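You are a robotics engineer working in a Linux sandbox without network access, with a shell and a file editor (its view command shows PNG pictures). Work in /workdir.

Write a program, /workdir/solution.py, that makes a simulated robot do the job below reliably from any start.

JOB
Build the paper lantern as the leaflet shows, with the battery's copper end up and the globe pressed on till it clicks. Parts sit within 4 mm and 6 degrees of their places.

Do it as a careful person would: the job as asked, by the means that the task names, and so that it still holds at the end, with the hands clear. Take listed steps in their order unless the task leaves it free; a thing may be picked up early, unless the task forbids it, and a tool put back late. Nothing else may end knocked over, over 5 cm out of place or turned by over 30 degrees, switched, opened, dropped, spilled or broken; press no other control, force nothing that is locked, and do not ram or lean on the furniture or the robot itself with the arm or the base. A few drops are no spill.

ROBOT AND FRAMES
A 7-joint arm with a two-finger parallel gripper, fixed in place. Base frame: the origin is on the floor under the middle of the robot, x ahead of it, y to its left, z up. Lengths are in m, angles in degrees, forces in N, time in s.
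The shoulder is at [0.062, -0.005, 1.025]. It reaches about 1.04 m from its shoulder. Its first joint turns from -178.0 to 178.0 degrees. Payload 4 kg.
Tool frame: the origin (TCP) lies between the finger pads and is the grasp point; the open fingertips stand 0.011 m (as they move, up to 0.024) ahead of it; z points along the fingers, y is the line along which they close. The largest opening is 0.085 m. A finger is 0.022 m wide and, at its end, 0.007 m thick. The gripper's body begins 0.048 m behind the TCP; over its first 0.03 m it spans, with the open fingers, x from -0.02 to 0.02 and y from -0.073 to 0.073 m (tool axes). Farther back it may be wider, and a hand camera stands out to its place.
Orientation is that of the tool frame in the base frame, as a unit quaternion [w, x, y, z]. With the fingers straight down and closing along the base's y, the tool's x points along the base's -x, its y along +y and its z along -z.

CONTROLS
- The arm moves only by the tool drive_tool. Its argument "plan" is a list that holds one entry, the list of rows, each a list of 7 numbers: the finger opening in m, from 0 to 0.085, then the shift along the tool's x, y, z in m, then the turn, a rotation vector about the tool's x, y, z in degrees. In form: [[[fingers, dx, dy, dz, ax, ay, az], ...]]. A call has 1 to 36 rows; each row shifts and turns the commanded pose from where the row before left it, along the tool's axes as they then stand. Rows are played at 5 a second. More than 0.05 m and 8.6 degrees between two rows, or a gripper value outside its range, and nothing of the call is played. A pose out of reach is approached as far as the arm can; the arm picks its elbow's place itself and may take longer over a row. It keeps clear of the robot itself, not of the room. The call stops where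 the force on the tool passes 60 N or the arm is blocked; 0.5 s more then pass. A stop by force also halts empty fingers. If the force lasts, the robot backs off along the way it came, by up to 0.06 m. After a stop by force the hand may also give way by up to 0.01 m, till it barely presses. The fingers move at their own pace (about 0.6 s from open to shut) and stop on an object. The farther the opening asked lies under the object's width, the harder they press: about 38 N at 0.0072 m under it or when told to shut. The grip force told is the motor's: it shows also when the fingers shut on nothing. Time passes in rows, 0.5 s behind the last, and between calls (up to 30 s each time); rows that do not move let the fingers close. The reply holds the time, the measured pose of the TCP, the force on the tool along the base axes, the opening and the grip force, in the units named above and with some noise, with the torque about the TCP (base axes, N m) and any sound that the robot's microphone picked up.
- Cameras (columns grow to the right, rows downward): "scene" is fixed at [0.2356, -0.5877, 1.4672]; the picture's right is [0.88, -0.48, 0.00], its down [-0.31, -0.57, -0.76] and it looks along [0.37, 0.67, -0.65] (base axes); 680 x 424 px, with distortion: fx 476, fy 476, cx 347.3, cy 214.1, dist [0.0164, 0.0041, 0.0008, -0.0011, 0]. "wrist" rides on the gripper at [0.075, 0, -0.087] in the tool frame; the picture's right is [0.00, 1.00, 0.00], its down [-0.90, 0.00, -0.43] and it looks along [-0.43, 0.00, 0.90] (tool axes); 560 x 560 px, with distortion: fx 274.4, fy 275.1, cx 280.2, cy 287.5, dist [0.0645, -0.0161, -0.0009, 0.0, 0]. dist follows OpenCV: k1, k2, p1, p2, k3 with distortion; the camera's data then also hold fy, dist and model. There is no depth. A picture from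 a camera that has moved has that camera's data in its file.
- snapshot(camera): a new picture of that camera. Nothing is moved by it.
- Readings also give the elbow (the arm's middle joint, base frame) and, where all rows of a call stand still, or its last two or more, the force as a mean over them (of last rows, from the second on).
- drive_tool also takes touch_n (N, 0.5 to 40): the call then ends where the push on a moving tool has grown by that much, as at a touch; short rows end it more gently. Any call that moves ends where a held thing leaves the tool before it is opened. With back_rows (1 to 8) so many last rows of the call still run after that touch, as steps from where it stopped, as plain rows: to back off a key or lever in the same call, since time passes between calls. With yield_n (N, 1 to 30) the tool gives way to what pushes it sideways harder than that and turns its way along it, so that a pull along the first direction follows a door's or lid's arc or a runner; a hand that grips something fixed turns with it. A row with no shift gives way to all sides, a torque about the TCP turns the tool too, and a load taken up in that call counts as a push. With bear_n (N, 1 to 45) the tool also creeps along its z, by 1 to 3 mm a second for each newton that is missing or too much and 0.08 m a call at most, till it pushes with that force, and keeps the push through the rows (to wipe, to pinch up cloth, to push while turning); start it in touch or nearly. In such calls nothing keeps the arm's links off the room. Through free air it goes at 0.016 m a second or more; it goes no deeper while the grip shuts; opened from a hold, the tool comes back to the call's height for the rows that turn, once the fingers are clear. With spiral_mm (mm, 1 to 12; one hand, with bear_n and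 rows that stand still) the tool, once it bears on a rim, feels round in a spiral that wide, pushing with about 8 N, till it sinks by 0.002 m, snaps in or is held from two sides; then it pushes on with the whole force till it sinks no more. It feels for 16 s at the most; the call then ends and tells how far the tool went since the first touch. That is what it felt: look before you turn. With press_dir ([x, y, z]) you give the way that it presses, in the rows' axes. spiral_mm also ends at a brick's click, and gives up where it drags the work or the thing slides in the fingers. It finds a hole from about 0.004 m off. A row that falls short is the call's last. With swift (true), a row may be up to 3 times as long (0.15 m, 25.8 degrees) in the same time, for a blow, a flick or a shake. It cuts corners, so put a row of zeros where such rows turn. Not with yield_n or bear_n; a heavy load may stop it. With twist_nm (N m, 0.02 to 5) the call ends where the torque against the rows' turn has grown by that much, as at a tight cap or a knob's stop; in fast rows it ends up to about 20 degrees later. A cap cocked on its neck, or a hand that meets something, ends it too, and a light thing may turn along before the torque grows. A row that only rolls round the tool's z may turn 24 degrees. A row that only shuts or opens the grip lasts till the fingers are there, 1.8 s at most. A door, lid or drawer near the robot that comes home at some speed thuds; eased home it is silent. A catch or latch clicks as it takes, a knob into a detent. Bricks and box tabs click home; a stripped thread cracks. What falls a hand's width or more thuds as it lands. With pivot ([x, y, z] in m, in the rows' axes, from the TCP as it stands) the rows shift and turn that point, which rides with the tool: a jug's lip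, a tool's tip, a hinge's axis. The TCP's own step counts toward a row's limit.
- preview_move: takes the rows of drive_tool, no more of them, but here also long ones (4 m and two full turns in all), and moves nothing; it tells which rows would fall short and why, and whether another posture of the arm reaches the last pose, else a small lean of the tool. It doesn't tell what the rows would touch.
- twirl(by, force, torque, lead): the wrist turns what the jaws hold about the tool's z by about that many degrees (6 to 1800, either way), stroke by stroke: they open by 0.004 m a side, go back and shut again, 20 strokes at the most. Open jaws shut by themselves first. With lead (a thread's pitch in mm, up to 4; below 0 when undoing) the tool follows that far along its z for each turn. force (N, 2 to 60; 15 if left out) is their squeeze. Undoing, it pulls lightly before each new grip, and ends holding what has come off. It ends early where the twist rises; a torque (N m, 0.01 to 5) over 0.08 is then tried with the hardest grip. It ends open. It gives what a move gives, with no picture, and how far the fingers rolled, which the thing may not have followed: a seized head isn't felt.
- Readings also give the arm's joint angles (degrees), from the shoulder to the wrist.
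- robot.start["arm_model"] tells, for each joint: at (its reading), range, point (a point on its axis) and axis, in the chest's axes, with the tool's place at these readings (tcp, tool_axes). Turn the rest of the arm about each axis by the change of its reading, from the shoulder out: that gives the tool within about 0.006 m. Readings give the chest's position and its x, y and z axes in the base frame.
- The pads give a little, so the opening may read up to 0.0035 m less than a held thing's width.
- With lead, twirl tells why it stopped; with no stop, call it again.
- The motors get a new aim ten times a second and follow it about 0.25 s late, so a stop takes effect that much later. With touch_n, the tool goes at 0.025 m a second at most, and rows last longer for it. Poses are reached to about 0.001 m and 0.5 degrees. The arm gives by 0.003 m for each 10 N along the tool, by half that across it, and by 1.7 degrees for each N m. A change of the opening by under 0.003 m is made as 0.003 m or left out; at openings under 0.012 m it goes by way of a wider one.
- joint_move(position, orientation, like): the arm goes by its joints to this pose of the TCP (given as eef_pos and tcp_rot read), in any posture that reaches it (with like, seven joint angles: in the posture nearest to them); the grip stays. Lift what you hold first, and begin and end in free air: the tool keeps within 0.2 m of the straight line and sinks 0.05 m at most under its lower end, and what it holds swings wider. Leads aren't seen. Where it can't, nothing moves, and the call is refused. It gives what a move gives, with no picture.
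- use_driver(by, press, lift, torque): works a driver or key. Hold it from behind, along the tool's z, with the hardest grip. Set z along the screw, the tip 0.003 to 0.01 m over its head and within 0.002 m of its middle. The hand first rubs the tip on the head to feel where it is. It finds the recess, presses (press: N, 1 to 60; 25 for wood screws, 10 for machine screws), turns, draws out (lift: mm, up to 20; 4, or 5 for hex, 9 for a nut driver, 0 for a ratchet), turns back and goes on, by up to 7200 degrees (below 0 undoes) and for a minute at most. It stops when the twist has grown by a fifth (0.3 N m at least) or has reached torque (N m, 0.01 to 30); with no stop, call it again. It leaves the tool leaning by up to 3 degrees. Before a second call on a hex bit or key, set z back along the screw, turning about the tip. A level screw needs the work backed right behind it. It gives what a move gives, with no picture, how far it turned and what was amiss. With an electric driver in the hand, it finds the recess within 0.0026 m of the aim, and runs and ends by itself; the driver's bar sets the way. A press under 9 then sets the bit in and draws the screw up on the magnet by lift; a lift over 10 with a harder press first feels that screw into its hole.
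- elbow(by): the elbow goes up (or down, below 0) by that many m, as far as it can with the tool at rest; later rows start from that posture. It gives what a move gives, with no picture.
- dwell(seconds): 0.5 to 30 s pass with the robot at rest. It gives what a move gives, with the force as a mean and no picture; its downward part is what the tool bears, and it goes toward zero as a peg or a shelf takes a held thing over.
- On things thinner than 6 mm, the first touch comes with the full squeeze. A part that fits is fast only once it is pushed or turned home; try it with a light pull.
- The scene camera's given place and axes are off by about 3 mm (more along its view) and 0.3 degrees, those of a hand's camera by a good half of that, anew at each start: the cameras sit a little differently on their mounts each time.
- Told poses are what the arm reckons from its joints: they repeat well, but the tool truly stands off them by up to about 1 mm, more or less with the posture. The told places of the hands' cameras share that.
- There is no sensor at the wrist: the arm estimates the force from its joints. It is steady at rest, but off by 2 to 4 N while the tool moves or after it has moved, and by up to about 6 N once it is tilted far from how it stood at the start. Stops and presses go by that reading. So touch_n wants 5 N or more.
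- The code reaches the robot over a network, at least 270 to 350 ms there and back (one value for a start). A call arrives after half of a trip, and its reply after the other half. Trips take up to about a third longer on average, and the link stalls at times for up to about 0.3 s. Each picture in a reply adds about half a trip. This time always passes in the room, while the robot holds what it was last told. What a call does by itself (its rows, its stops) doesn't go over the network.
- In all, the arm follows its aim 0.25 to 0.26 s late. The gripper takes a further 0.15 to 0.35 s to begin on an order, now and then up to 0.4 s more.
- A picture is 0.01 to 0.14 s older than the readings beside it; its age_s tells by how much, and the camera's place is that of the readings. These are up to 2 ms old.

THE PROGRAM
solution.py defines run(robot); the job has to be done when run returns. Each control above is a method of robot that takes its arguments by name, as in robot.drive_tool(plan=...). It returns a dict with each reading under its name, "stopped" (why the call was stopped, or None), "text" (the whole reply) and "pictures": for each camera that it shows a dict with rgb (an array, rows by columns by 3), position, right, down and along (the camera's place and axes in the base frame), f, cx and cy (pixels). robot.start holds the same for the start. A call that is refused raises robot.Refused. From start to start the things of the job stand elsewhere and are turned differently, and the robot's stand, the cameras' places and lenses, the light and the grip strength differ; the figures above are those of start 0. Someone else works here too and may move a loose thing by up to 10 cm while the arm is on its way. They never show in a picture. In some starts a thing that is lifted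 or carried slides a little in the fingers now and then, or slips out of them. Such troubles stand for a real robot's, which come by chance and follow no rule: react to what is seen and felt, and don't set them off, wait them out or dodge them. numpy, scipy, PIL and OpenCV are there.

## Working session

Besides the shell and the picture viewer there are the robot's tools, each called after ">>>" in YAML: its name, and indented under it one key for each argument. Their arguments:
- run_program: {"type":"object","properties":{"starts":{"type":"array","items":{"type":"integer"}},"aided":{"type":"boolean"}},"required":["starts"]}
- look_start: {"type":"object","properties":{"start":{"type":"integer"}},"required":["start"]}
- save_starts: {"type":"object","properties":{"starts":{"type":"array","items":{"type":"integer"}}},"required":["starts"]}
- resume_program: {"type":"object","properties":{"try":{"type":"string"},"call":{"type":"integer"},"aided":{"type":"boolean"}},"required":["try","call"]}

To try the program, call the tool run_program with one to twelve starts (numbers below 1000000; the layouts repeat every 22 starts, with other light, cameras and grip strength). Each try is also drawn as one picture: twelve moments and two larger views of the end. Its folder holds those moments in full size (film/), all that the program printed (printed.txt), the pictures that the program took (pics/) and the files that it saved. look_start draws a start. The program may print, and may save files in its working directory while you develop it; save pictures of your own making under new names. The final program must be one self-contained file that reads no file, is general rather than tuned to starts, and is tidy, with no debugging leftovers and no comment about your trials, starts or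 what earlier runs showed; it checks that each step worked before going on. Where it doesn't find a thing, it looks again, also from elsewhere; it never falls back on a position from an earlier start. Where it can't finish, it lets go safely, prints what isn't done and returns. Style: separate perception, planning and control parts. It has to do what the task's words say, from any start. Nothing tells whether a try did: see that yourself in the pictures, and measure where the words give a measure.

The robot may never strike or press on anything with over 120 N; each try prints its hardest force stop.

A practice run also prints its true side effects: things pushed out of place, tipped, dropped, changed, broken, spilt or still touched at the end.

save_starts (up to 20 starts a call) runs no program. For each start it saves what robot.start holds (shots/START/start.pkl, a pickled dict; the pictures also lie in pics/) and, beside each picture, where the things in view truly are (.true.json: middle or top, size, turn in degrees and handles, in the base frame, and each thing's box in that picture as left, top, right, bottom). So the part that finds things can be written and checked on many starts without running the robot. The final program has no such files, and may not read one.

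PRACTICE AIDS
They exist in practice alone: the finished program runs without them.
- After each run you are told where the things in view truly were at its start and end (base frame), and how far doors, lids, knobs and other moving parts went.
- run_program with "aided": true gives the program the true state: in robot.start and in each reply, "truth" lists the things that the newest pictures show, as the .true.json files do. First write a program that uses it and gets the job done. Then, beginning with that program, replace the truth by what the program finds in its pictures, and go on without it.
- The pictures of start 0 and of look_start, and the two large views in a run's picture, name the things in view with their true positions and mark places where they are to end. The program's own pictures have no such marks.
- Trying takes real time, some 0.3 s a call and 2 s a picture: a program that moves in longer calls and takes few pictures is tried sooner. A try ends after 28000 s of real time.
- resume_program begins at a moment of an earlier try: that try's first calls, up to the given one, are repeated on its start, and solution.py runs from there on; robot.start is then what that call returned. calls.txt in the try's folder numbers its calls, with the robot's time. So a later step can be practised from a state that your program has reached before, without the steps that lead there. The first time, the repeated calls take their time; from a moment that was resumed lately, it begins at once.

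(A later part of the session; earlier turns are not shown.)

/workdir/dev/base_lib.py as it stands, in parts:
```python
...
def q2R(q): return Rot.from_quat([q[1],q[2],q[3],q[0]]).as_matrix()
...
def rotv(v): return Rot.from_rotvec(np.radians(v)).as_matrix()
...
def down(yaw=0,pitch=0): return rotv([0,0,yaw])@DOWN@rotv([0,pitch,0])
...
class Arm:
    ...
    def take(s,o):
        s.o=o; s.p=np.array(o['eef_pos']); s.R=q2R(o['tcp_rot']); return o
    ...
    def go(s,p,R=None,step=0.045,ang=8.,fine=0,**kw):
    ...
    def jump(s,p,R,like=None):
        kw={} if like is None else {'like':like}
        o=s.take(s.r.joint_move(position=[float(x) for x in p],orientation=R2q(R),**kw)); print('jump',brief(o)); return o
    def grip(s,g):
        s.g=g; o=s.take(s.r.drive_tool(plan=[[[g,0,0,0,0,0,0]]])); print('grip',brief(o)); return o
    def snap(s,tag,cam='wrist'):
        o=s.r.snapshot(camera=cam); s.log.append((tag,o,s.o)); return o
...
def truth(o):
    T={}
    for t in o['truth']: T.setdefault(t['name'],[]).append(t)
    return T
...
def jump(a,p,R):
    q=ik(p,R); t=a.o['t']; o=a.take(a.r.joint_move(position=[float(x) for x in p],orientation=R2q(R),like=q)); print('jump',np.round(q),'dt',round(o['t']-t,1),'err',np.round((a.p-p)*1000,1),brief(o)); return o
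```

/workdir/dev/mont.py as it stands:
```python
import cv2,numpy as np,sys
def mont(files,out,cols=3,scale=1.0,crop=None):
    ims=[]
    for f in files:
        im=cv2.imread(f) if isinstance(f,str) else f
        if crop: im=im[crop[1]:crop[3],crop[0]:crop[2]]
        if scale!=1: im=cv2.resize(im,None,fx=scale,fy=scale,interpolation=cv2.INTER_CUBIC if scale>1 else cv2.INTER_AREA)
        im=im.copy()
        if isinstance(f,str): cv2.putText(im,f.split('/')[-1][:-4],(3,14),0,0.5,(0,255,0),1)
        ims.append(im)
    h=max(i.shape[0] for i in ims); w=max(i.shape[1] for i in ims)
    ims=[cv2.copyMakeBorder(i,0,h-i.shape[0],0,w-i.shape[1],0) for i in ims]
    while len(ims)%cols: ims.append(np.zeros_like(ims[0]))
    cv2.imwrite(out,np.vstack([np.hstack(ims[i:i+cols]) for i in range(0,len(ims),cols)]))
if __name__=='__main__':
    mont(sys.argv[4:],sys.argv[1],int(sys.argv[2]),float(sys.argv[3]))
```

View /workdir/runs/005_start1/film.png

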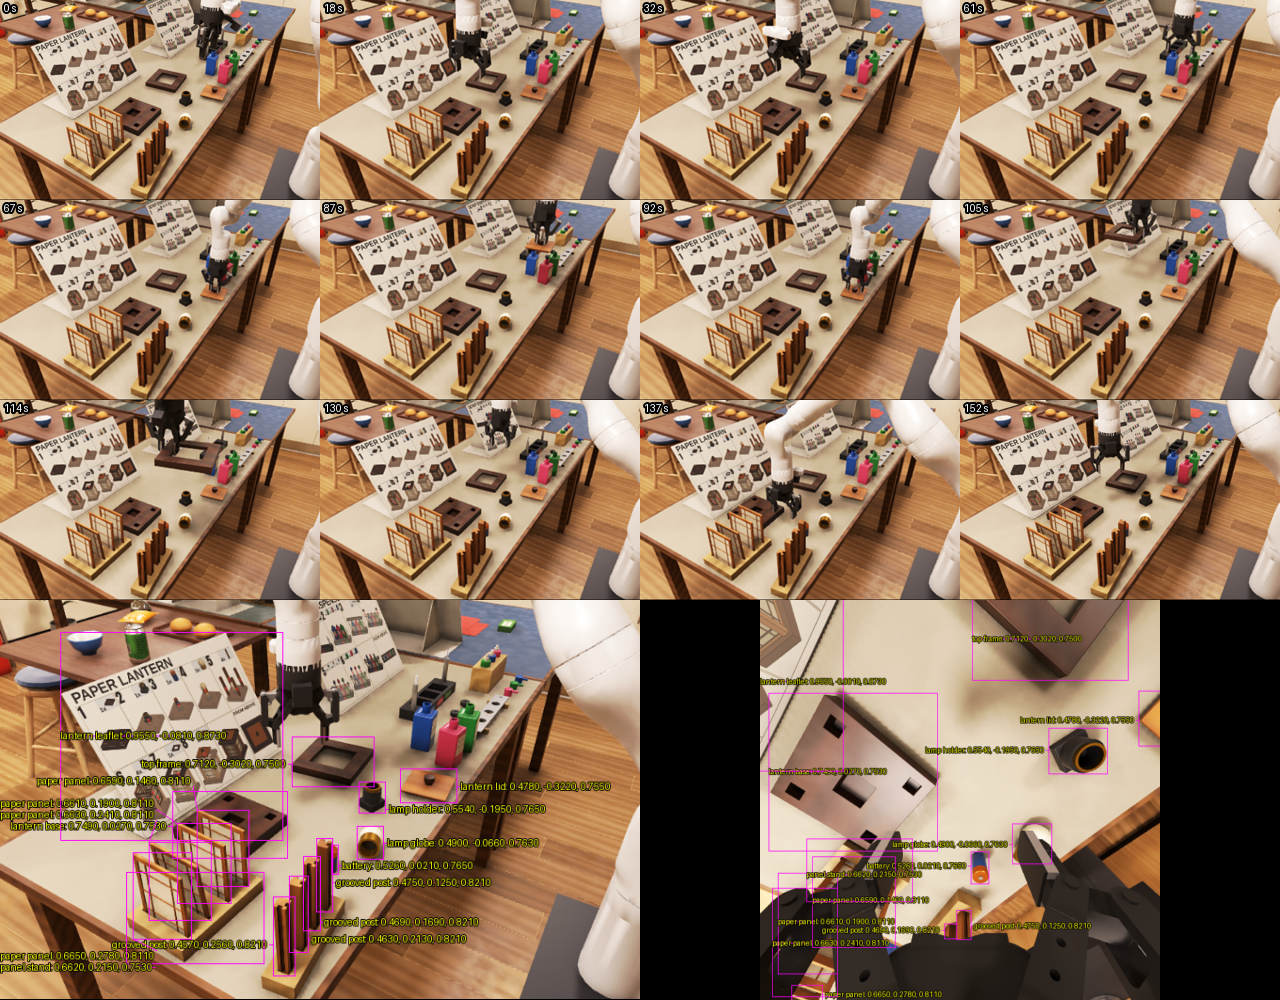

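```bash
cd /workdir/runs/005_start1/pics; python3 ../../../dev/mont.py /tmp/a.png 3 1 030_wrist.png 034_wrist.png 053_wrist.png; cd /workdir; python3 - <<'EOF'
import pickle,sys,numpy as np
sys.path.insert(0,'dev')
from base_lib import *
np.set_printoptions(precision=2,suppress=True,linewidth=200)
for run in ('003_start0','004_start1','005_start1'):
  log=pickle.load(open(f'runs/{run}/log.pkl','rb'))
  if len(log[0])<3: continue
  for t,o,r in log:
    if 'wrist' not in o['pictures']: continue
    w=o['pictures']['wrist']; R=q2R(r['tcp_rot']); print(np.array(r['eef_pos']),(w['position']-R@[0.075,0,-0.0874]-r['eef_pos'])*1000,np.round(r['joint angles']))
EOF
```

```text
[ 0.54 -0.04  1.03] [-1.28 -0.16  0.07] [  34.   64.  115.   79.  -66.  117. -176.]
[ 0.54 -0.04  1.03] [-1.09  0.4   0.07] [  34.   65.  116.   80.  -67.  118. -175.]
[ 0.68 -0.04  0.9 ] [-0.79  0.05  0.09] [ 22.  63.  73.  58. -58.  91. -58.]
[ 0.65 -0.02  0.9 ] [-1.06  0.29  0.39] [  28.   64.   82.   67.  -63.   93. -112.]
[0.68 0.02 0.9 ] [-0.94 -0.02 -0.15] [ 36.  68.  81.  57. -48.  88. -70.]
[ 0.65 -0.    0.9 ] [-1.1   0.23  0.26] [ 33.  39.  53. 100. -57.  40.  47.]
[ 0.68 -0.02  0.91] [-1.05  0.4  -0.11] [  1.  53.  30.  56. -42.  85. 117.]
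[ 0.71 -0.27  0.88] [-1.82  1.06  1.12] [-18.  70.  36.  19. -33.  95. 118.]
[ 0.72 -0.29  0.88] [-1.19  0.09  0.24] [-23.  76.  47.   2. -47. 103.  70.]
[ 0.7  -0.31  0.88] [-1.22 -0.22  0.27] [-33.  78. -88.  18.  84. 101. 176.]
[ 0.61 -0.32  0.88] [-1.14  0.02  0.99] [ -50.   83. -108.   52.   96.  108.  175.]
[ 0.61 -0.32  0.88] [-1.04  0.22 -0.31] [ -50.   83. -108.   52.   95.  108.  175.]
[ 0.48 -0.29  0.88] [-1.36 -0.62  0.33] [-71.  72. -93.  86.  72.  94.  74.]
[0.53 0.05 0.9 ] [-1.06  0.02 -0.21] [-34.  65. -90.  93.  65.  88.  32.]
[0.55 0.01 0.89] [-0.98 -0.02  0.38] [-35.  52. -68.  90.  50.  73. -71.]
[0.5  0.01 0.9 ] [-0.42 -0.45 -0.48] [ -22.   32.  -34.  100.   22.   55. -171.]
[ 0.45 -0.09  0.94] [-0.98  0.43  0.28] [ -34.   22.  -27.  104.   11.   57. -148.]
[ 0.53 -0.09  0.94] [-1.5  -0.76 -0.69] [-43.  40. -56.  87.  34.  71. -48.]
[ 0.49 -0.02  0.94] [-0.45 -0.38 -0.21] [-46.  52. -85.  97.  52.  82.  44.]
[ 0.49 -0.02  0.94] [-0.89 -0.25 -0.21] [-46.  52. -85.  97.  52.  82.  44.]
[ 0.49 -0.02  0.94] [-0.97  0.28  0.01] [-46.  52. -85.  97.  53.  82.  44.]
[ 0.49 -0.02  0.94] [-0.97  0.28  0.01] [-46.  52. -85.  97.  53.  82.  44.]
[ 0.49 -0.02  0.94] [-0.97  0.18  0.01] [-46.  52. -85.  97.  53.  82.  44.]
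[ 0.48 -0.32  0.78] [-1.2   0.06 -0.41] [-37.  47.   2.  89.  -2.  44. -44.]
[ 0.48 -0.32  0.85] [-0.98 -0.54 -0.37] [-36.  40.   2.  85.  -2.  54. -44.]
[ 0.65 -0.31  0.77] [-1.49 -0.03 -0.6 ] [-28.  65.  -1.  49.   0.  66. -55.]
[ 0.65 -0.31  0.85] [-1.22  0.13  0.8 ] [-27.  60.   0.  44.   0.  76. -56.]
[0.5  0.05 1.1 ] [-0.7   0.34 -0.32] [ 4. 18. -3. 75.  1. 87. 96.]
[ 0.63 -0.    0.78] [-1.05 -0.02 -0.3 ] [  1.  51.   1.  79.  -1.  50. -89.]
[0.63 0.   0.78] [-0.73 -0.47  0.08] [  1.  51.   2.  78.  -1.  51. -89.]
[ 0.65 -0.08  0.78] [-1.2   0.03 -0.34] [-12.  54.  -8.  71.   8.  55. -48.]
[ 0.65 -0.08  0.8 ] [-0.73 -0.16  0.23] [-12.  53.  -8.  70.   8.  57. -48.]
```

View /tmp/a.png

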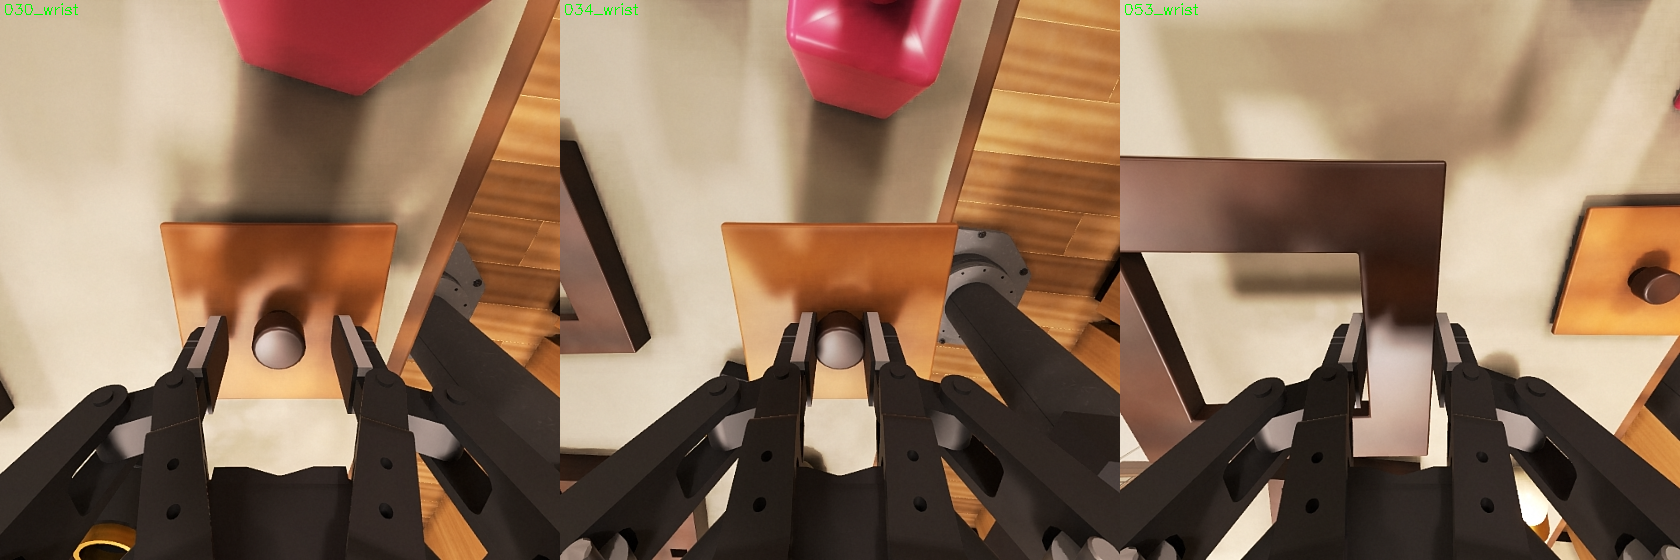

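```bash
cd /workdir; cat dev/base_lib.py > solution.py; cat >> solution.py <<'EOF'
def run(robot):
    a=Arm(robot)
    T=truth(robot.start)
    rng=np.random.default_rng(0)
    p=np.array([0.6,0.0,0.97]); R=down(150,-15)
    jump(a,p,R)
    def err(o): return '%5.1f %5.1f %5.1f (%5.2f %5.2f %5.2f)'%(*((np.array(o['eef_pos'])-p)*1000),*np.degrees(Rot.from_matrix(q2R(o['tcp_rot'])@R.T).as_rotvec()))
    for d,n in [((0,0,-.05),2),((0,0,.05),2),((.04,.03,0),2),((0,0,-.02),4),((0,0,-.003),3),((0,0,-.003),3),((0,0,-.003),6),((.0005,0,0),1),((0,.0005,0),1),((0,.001,0),1),((-.001,0,0),1),((0,0,.003),1),((0,0,-.003),3),((0,0,-.02),10),((-.1,-.05,.05),4),((0,0,-.04),2),((0,0,-.004),4)]:
        d=np.array(d); p=p+d
        o=robot.drive_tool(plan=[[[0.085]+[float(x) for x in R.T@d/n]+[0,0,0]]*n])
        s=[err(o)]
        for k in (0.5,0.5,1,2): o=robot.dwell(seconds=k); s.append(err(o))
        print(d*1000,n,' | '.join(s))
    a.take(o)
    cam=robot.start['pictures']['scene']['position']
    def show():
        p=np.array([0.62,0.10,1.12]); d=cam-p; az=np.degrees(np.arctan2(d[1],d[0]))
        a.go([0.55,0.0,1.08]); a.go([0.55,0.0,1.08],down(100));
        R=rotv([100,0,0])@down(100)
        a.go([0.52,0.2,1.2],R); a.snap('under','scene')
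        a.go([0.55,0.0,1.08],down(100))
    t=T['lantern lid'][0]; c=np.array(t['centre']); R=down(t['yaw']+270)
    jump(a,[c[0],c[1],0.95],R); a.grip(0.05); a.go([c[0],c[1],0.778],R); a.grip(0.0); a.go([c[0],c[1],1.0],R)
    show()
    jump(a,[c[0],c[1],1.0],R); a.go([c[0],c[1],0.79],R); a.go([c[0],c[1],0.778],R,step=0.003); a.grip(0.05); a.go([c[0],c[1],0.95],R)
    t=T['top frame'][0]; c=np.array(t['centre']); R=down(t['yaw']+90); c=c+R[:,1]*0.0588
    jump(a,[c[0],c[1],0.95],R); a.go([c[0],c[1],0.767],R); a.grip(0.0); a.go([c[0],c[1],0.98],R)
    show()
    jump(a,[c[0],c[1],0.98],R); a.go([c[0],c[1],0.78],R); a.go([c[0],c[1],0.767],R,step=0.003); a.grip(0.06); a.go([c[0],c[1],0.95],R)
    pickle.dump(a.log,open('log.pkl','wb'))
EOF
```

```text
(no output)
```

>>> run_program:
  starts: [1]
  aided: true

```text
start 1: the program ran to its end; ended at 212 s after 115 calls; force stops 0; side effects: none; picture: runs/006_start1/film.png
truly, at the start (base frame, m): lantern base middle [0.681, 0.0, 0.753], turned -90.0 degrees; lamp holder middle [0.554, -0.195, 0.765], turned -16.0 degrees; battery middle [0.526, 0.021, 0.765], turned -16.0 degrees; grooved post middle [0.457, 0.256, 0.821], turned 98.0 degrees; paper panel middle [0.665, 0.278, 0.811], turned -3.0 degrees; grooved post middle [0.463, 0.213, 0.821], turned -172.0 degrees; paper panel middle [0.663, 0.241, 0.811], turned -3.0 degrees; grooved post middle [0.469, 0.169, 0.821], turned 98.0 degrees; paper panel middle [0.661, 0.19, 0.811], turned -3.0 degrees; grooved post middle [0.475, 0.125, 0.821], turned -172.0 degrees; paper panel middle [0.659, 0.146, 0.811], turned -3.0 degrees; top frame middle [0.712, -0.301, 0.75], turned 7.0 degrees; lantern lid middle [0.479, -0.322,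 0.755], turned -173.0 degrees; lamp globe middle [0.49, -0.066, 0.763], turned -38.0 degrees; pink conditioner bottle middle [0.48, -0.445, 0.798], turned -96.0 degrees; post stand middle [0.466, 0.191, 0.754], turned -82.0 degrees
truly, at the end (base frame, m): lantern base middle [0.681, 0.0, 0.753], turned -90.0 degrees; lamp holder middle [0.554, -0.195, 0.765], turned -16.0 degrees; battery middle [0.526, 0.021, 0.765], turned -16.0 degrees; grooved post middle [0.457, 0.256, 0.821], turned 98.0 degrees; paper panel middle [0.665, 0.278, 0.811], turned -3.0 degrees; grooved post middle [0.463, 0.213, 0.821], turned -172.0 degrees; paper panel middle [0.663, 0.241, 0.811], turned -3.0 degrees; grooved post middle [0.469, 0.169, 0.821], turned 98.0 degrees; paper panel middle [0.661, 0.19, 0.811], turned -3.0 degrees; grooved post middle [0.475, 0.125, 0.821], turned -172.0 degrees; paper panel middle [0.659, 0.146, 0.811], turned -3.0 degrees; top frame middle [0.71, -0.304, 0.75], turned 7.0 degrees; lantern lid middle [0.478, -0.322, 0.755], turned -173.0 degrees; lamp globe middle [0.49, -0.066, 0.763], turned -38.0 degrees; blue shampoo bottle middle [0.565, -0.49, 0.798], turned -85.0 degrees; pink conditioner bottle middle [0.48, -0.445, 0.798], turned -96.0 degrees
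, 34.0, 2.6, 77.1, -1.5, 69.0, -44.3] 0.05 None []
jump [-27.  57.   0.  31.  -0.  91. -56.] dt 3.1 err [-0.2  0.6  0. ] t: 185.7 | eef_pos: [0.6534, -0.3076, 0.95] | tcp_rot: [0.002, 0.751, -0.661, -0.002] | force: [-1.1, -2.3, -0.4] | moment: [0.28, -0.11, 0.01] | opening: 0.05 | grasp_force: 0.0 | joint angles: [-26.9, 57.6, 2.4, 30.6, -1.9, 92.0, -54.6]
go [ 0.6536 -0.3082  0.767 ] err [ 1.1  0.3 -0.2] [-0.08 -0.09 -0.19] [0.8, -1.6, -0.5] [-27.4, 64.9, 0.2, 48.9, -0.1, 66.0, -55.7] 0.05 None []
grip t: 189.5 | eef_pos: [0.6546, -0.3084, 0.7668] | tcp_rot: [0.0, 0.748, -0.664, 0.001] | force: [0.7, -1.2, 0.9] | mean force: [0.86, -1.51, -0.05] | moment: [-0.05, 0.28, 0.01] | opening: 0.0308 | grasp_force: 32.4 | joint angles: [-27.5, 65.0, 0.2, 48.8, -0.1, 66.1, -55.6]
go [ 0.6536 -0.3082  0.98  ] err [-1.1 -0.1  0.5] [ 0.01 -0.16 -0.19] [-2.0, -2.0, -2.1] [-27.4, 57.7, 1.3, 24.9, -1.2, 97.3, -55.3] 0.0308 None []
go [0.55 0.   1.08] err [-0.5 -0.3  0.4] [0.08 0.09 0.  ] [-0.1, -2.0, 0.3] [-1.7, 24.7, -2.4, 68.5, 0.9, 86.7, -83.8] 0.0308 None []
go [0.55 0.   1.08] err [ 0.7 -0.5 -0.4] [0.07 0.09 0.14] [-0.1, -2.7, -0.8] [-2.0, 25.0, -3.1, 68.2, 1.2, 86.9, -80.8] 0.0308 None []
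go [0.52 0.2  1.2 ] err [-0.7  0.3  0.4] [-0.08 -0.24 -0.19] [-1.6, -0.7, -0.3] [-31.2, 39.4, -28.5, 98.0, -79.0, 90.7, -37.9] 0.0308 None []
go [0.55 0.   1.08] err [ 1.1 -0.5 -0.2] [ 0.01 -0.16  0.14] [0.4, -0.9, -1.1] [-2.1, 25.0, -3.1, 68.2, 1.3, 86.8, -80.7] 0.0308 None []
jump [-27.  58.   0.  24.  -0.  98. -56.] dt 3.0 err [ 0.2 -0.4  0. ] t: 205.4 | eef_pos: [0.6538, -0.3086, 0.98] | tcp_rot: [-0.003, 0.75, -0.662, 0.0] | force: [0.8, -2.2, -4.3] | moment: [0.27, 0.32, 0.03] | opening: 0.0308 | grasp_force: 32.6 | joint angles: [-27.4, 58.1, 1.6, 24.0, -1.7, 97.8, -54.9]
go [ 0.6536 -0.3082  0.78  ] err [-0.5 -0.3  0.1] [-0.1   0.24  0.13] [0.0, -0.3, -2.7] [-27.2, 64.0, 0.9, 48.4, -0.7, 67.7, -55.0] 0.0308 None []
go [ 0.6536 -0.3082  0.767 ] err [-1.  -0.3  0. ] [-0.25  0.07 -0.19] [0.8, -0.9, -0.4] [-27.1, 64.7, 1.1, 49.3, -0.9, 65.9, -55.3] 0.0308 None []
grip t: 210.4 | eef_pos: [0.6525, -0.3083, 0.7669] | tcp_rot: [0.002, 0.748, -0.664, 0.001] | force: [0.7, -1.0, 0.3] | mean force: [0.72, -0.94, 0.11] | moment: [0.21, 0.09, 0.09] | opening: 0.06 | grasp_force: 0.0 | joint angles: [-27.1, 64.7, 1.1, 49.4, -0.8, 65.9, -55.3]
go [ 0.6536 -0.3082  0.95  ] err [0.5 0.6 0.5] [ 0.01 -0.16 -0.19] [-1.2, -3.3, -1.8] [-27.0, 57.2, 2.0, 31.3, -1.7, 91.3, -55.1] 0.06 None []
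```

```bash
cd /workdir; d=$(ls -d runs/*|tail -1); head -18 $d/printed.txt; cd $d/pics; python3 ../../../dev/mont.py /tmp/a.png 2 1.3 $(ls *scene.png | tail -2)
```

```text
jump [ -4.  46.   0.  54.  -7.  94. -26.] dt 6.8 err [0.3 0.  0. ] t: 6.8 | eef_pos: [0.6003, 0.0, 0.97] | tcp_rot: [-0.034, 0.958, -0.256, -0.126] | force: [-1.4, -2.3, 0.2] | moment: [0.3, -0.27, -0.06] | opening: 0.0852 | grasp_force: 0.1 | joint angles: [-3.6, 45.6, 0.6, 53.5, -7.0, 94.4, -25.6]
[  0.   0. -50.] 2   0.2  -0.5   0.5 ( 0.04  0.09 -0.03) |  -0.2  -0.5   0.3 ( 0.01 -0.02 -0.04) |  -0.2  -0.5   0.2 ( 0.01 -0.02 -0.04) |  -0.2  -0.5   0.2 ( 0.01 -0.02 -0.04) |  -0.2  -0.4   0.2 ( 0.01 -0.02 -0.04)
[ 0.  0. 50.] 2   0.3  -0.0  -0.1 (-0.01 -0.13 -0.04) |   0.2   0.1  -0.2 ( 0.01 -0.02 -0.04) |   0.2   0.1  -0.1 ( 0.01 -0.02 -0.04) |   0.2   0.1  -0.1 ( 0.01 -0.02 -0.04) |   0.2   0.1  -0.1 ( 0.01 -0.02 -0.04)
[40. 30.  0.] 2  -0.3   0.0  -0.7 (-0.19  0.04  0.10) |  -0.1   0.0   0.2 ( 0.01 -0.02 -0.04) |  -0.1   0.0   0.1 ( 0.01 -0.02 -0.04) |  -0.1   0.0   0.1 ( 0.01 -0.02 -0.04) |  -0.1   0.0   0.1 ( 0.01 -0.02 -0.04)
[  0.   0. -20.] 4  -0.1   0.3  -0.2 ( 0.04  0.09 -0.03) |   0.0   0.3   0.3 ( 0.01 -0.02 -0.04) |   0.0   0.3   0.2 ( 0.01 -0.02 -0.04) |   0.0   0.3   0.2 ( 0.01 -0.02 -0.04) |   0.0   0.3   0.2 ( 0.01 -0.02 -0.04)
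[ 0.  0. -3.] 3   0.1   0.1   0.4 ( 0.01 -0.02 -0.04) |   0.2   0.1   0.6 ( 0.01 -0.02 -0.04) |   0.2   0.1   0.6 ( 0.01 -0.02 -0.04) |   0.2   0.1   0.6 ( 0.01 -0.02 -0.04) |   0.1   0.1   0.6 ( 0.01 -0.02 -0.04)
[ 0.  0. -3.] 3   0.3   0.2  -0.4 ( 0.01 -0.02 -0.04) |   0.3   0.2  -0.3 ( 0.01 -0.02 -0.04) |   0.3   0.2  -0.3 ( 0.01 -0.02 -0.04) |   0.3   0.2  -0.3 ( 0.01 -0.02 -0.04) |   0.3   0.2  -0.3 ( 0.01 -0.02 -0.04)
[ 0.  0. -3.] 6   0.4   0.1  -0.3 ( 0.01 -0.02 -0.04) |   0.4   0.1  -0.1 ( 0.01 -0.02 -0.04) |   0.4   0.1  -0.2 ( 0.01 -0.02 -0.04) |   0.4   0.1  -0.2 ( 0.01 -0.02 -0.04) |   0.4   0.1  -0.2 ( 0.01 -0.02 -0.04)
[0.5 0.  0. ] 1  -0.1   0.1  -0.2 ( 0.01 -0.02 -0.04) |  -0.1   0.1  -0.2 ( 0.01 -0.02 -0.04) |  -0.1   0.1  -0.2 ( 0.01 -0.02 -0.04) |  -0.1   0.1  -0.2 ( 0.01 -0.02 -0.04) |  -0.1   0.1  -0.2 ( 0.01 -0.02 -0.04)
[0.  0.5 0. ] 1  -0.1  -0.4  -0.2 ( 0.01 -0.02 -0.04) |  -0.1  -0.4  -0.2 ( 0.01 -0.02 -0.04) |  -0.1  -0.4  -0.2 ( 0.01 -0.02 -0.04) |  -0.1  -0.4  -0.2 ( 0.01 -0.02 -0.04) |  -0.1  -0.4  -0.2 ( 0.01 -0.02 -0.04)
[0. 1. 0.] 1   0.2   0.0  -0.3 ( 0.01 -0.02 -0.04) |   0.2  -0.1  -0.3 ( 0.01 -0.02 -0.04) |   0.2  -0.1  -0.4 ( 0.01 -0.02 -0.04) |   0.2  -0.1  -0.3 ( 0.01 -0.02 -0.04) |   0.2  -0.1  -0.4 ( 0.01 -0.02 -0.04)
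[-1.  0.  0.] 1   0.1   0.3   0.1 ( 0.01 -0.02 -0.04) |   0.2   0.3  -0.1 ( 0.01 -0.02 -0.04) |   0.2   0.3   0.0 ( 0.01 -0.02 -0.04) |   0.2   0.3   0.0 ( 0.01 -0.02 -0.04) |   0.2   0.3   0.0 ( 0.01 -0.02 -0.04)
[0. 0. 3.] 1  -0.2   0.4   0.0 ( 0.01 -0.02 -0.04) |  -0.3   0.4  -0.4 ( 0.01 -0.02 -0.04) |  -0.3   0.4  -0.3 ( 0.01 -0.02 -0.04) |  -0.3   0.4  -0.3 ( 0.01 -0.02 -0.04) |  -0.3   0.4  -0.3 ( 0.01 -0.02 -0.04)
[ 0.  0. -3.] 3  -0.1   0.2  -0.9 ( 0.01 -0.02 -0.04) |   0.0   0.2  -0.7 ( 0.01 -0.02 -0.04) |   0.0   0.2  -0.7 ( 0.01 -0.02 -0.04) |   0.0   0.1  -0.7 ( 0.01 -0.02 -0.04) |   0.0   0.1  -0.7 ( 0.01 -0.02 -0.04)
[  0.   0. -20.] 10   0.1   0.2  -0.6 ( 0.01 -0.02 -0.04) |   0.2   0.2  -0.1 ( 0.01 -0.02 -0.04) |   0.2   0.1  -0.2 ( 0.01 -0.02 -0.04) |   0.2   0.2  -0.2 ( 0.01 -0.02 -0.04) |   0.2   0.2  -0.2 ( 0.01 -0.02 -0.04)
[-100.  -50.   50.] 4  -0.3  -0.3   0.7 ( 0.09 -0.16 -0.06) |  -0.1   0.1   0.0 ( 0.01 -0.02 -0.04) |  -0.1   0.1   0.1 ( 0.01 -0.02 -0.04) |  -0.1   0.1   0.0 ( 0.01 -0.02 -0.04) |  -0.1   0.1   0.0 ( 0.01 -0.02 -0.04)
[  0.   0. -40.] 2   0.5   0.2  -0.4 ( 0.04  0.09 -0.03) |   0.4   0.1   0.0 ( 0.01 -0.02 -0.04) |   0.4   0.1  -0.1 ( 0.01 -0.02 -0.04) |   0.4   0.1   0.0 ( 0.01 -0.02 -0.04) |   0.4   0.1  -0.1 ( 0.01 -0.02 -0.04)
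[ 0.  0. -4.] 4   0.2   0.0  -0.4 ( 0.01 -0.02 -0.04) |   0.3   0.0  -0.3 ( 0.01 -0.02 -0.04) |   0.3   0.0  -0.3 ( 0.01 -0.02 -0.04) |   0.3   0.0  -0.3 ( 0.01 -0.02 -0.04) |   0.3   0.0  -0.3 ( 0.01 -0.02 -0.04)
```

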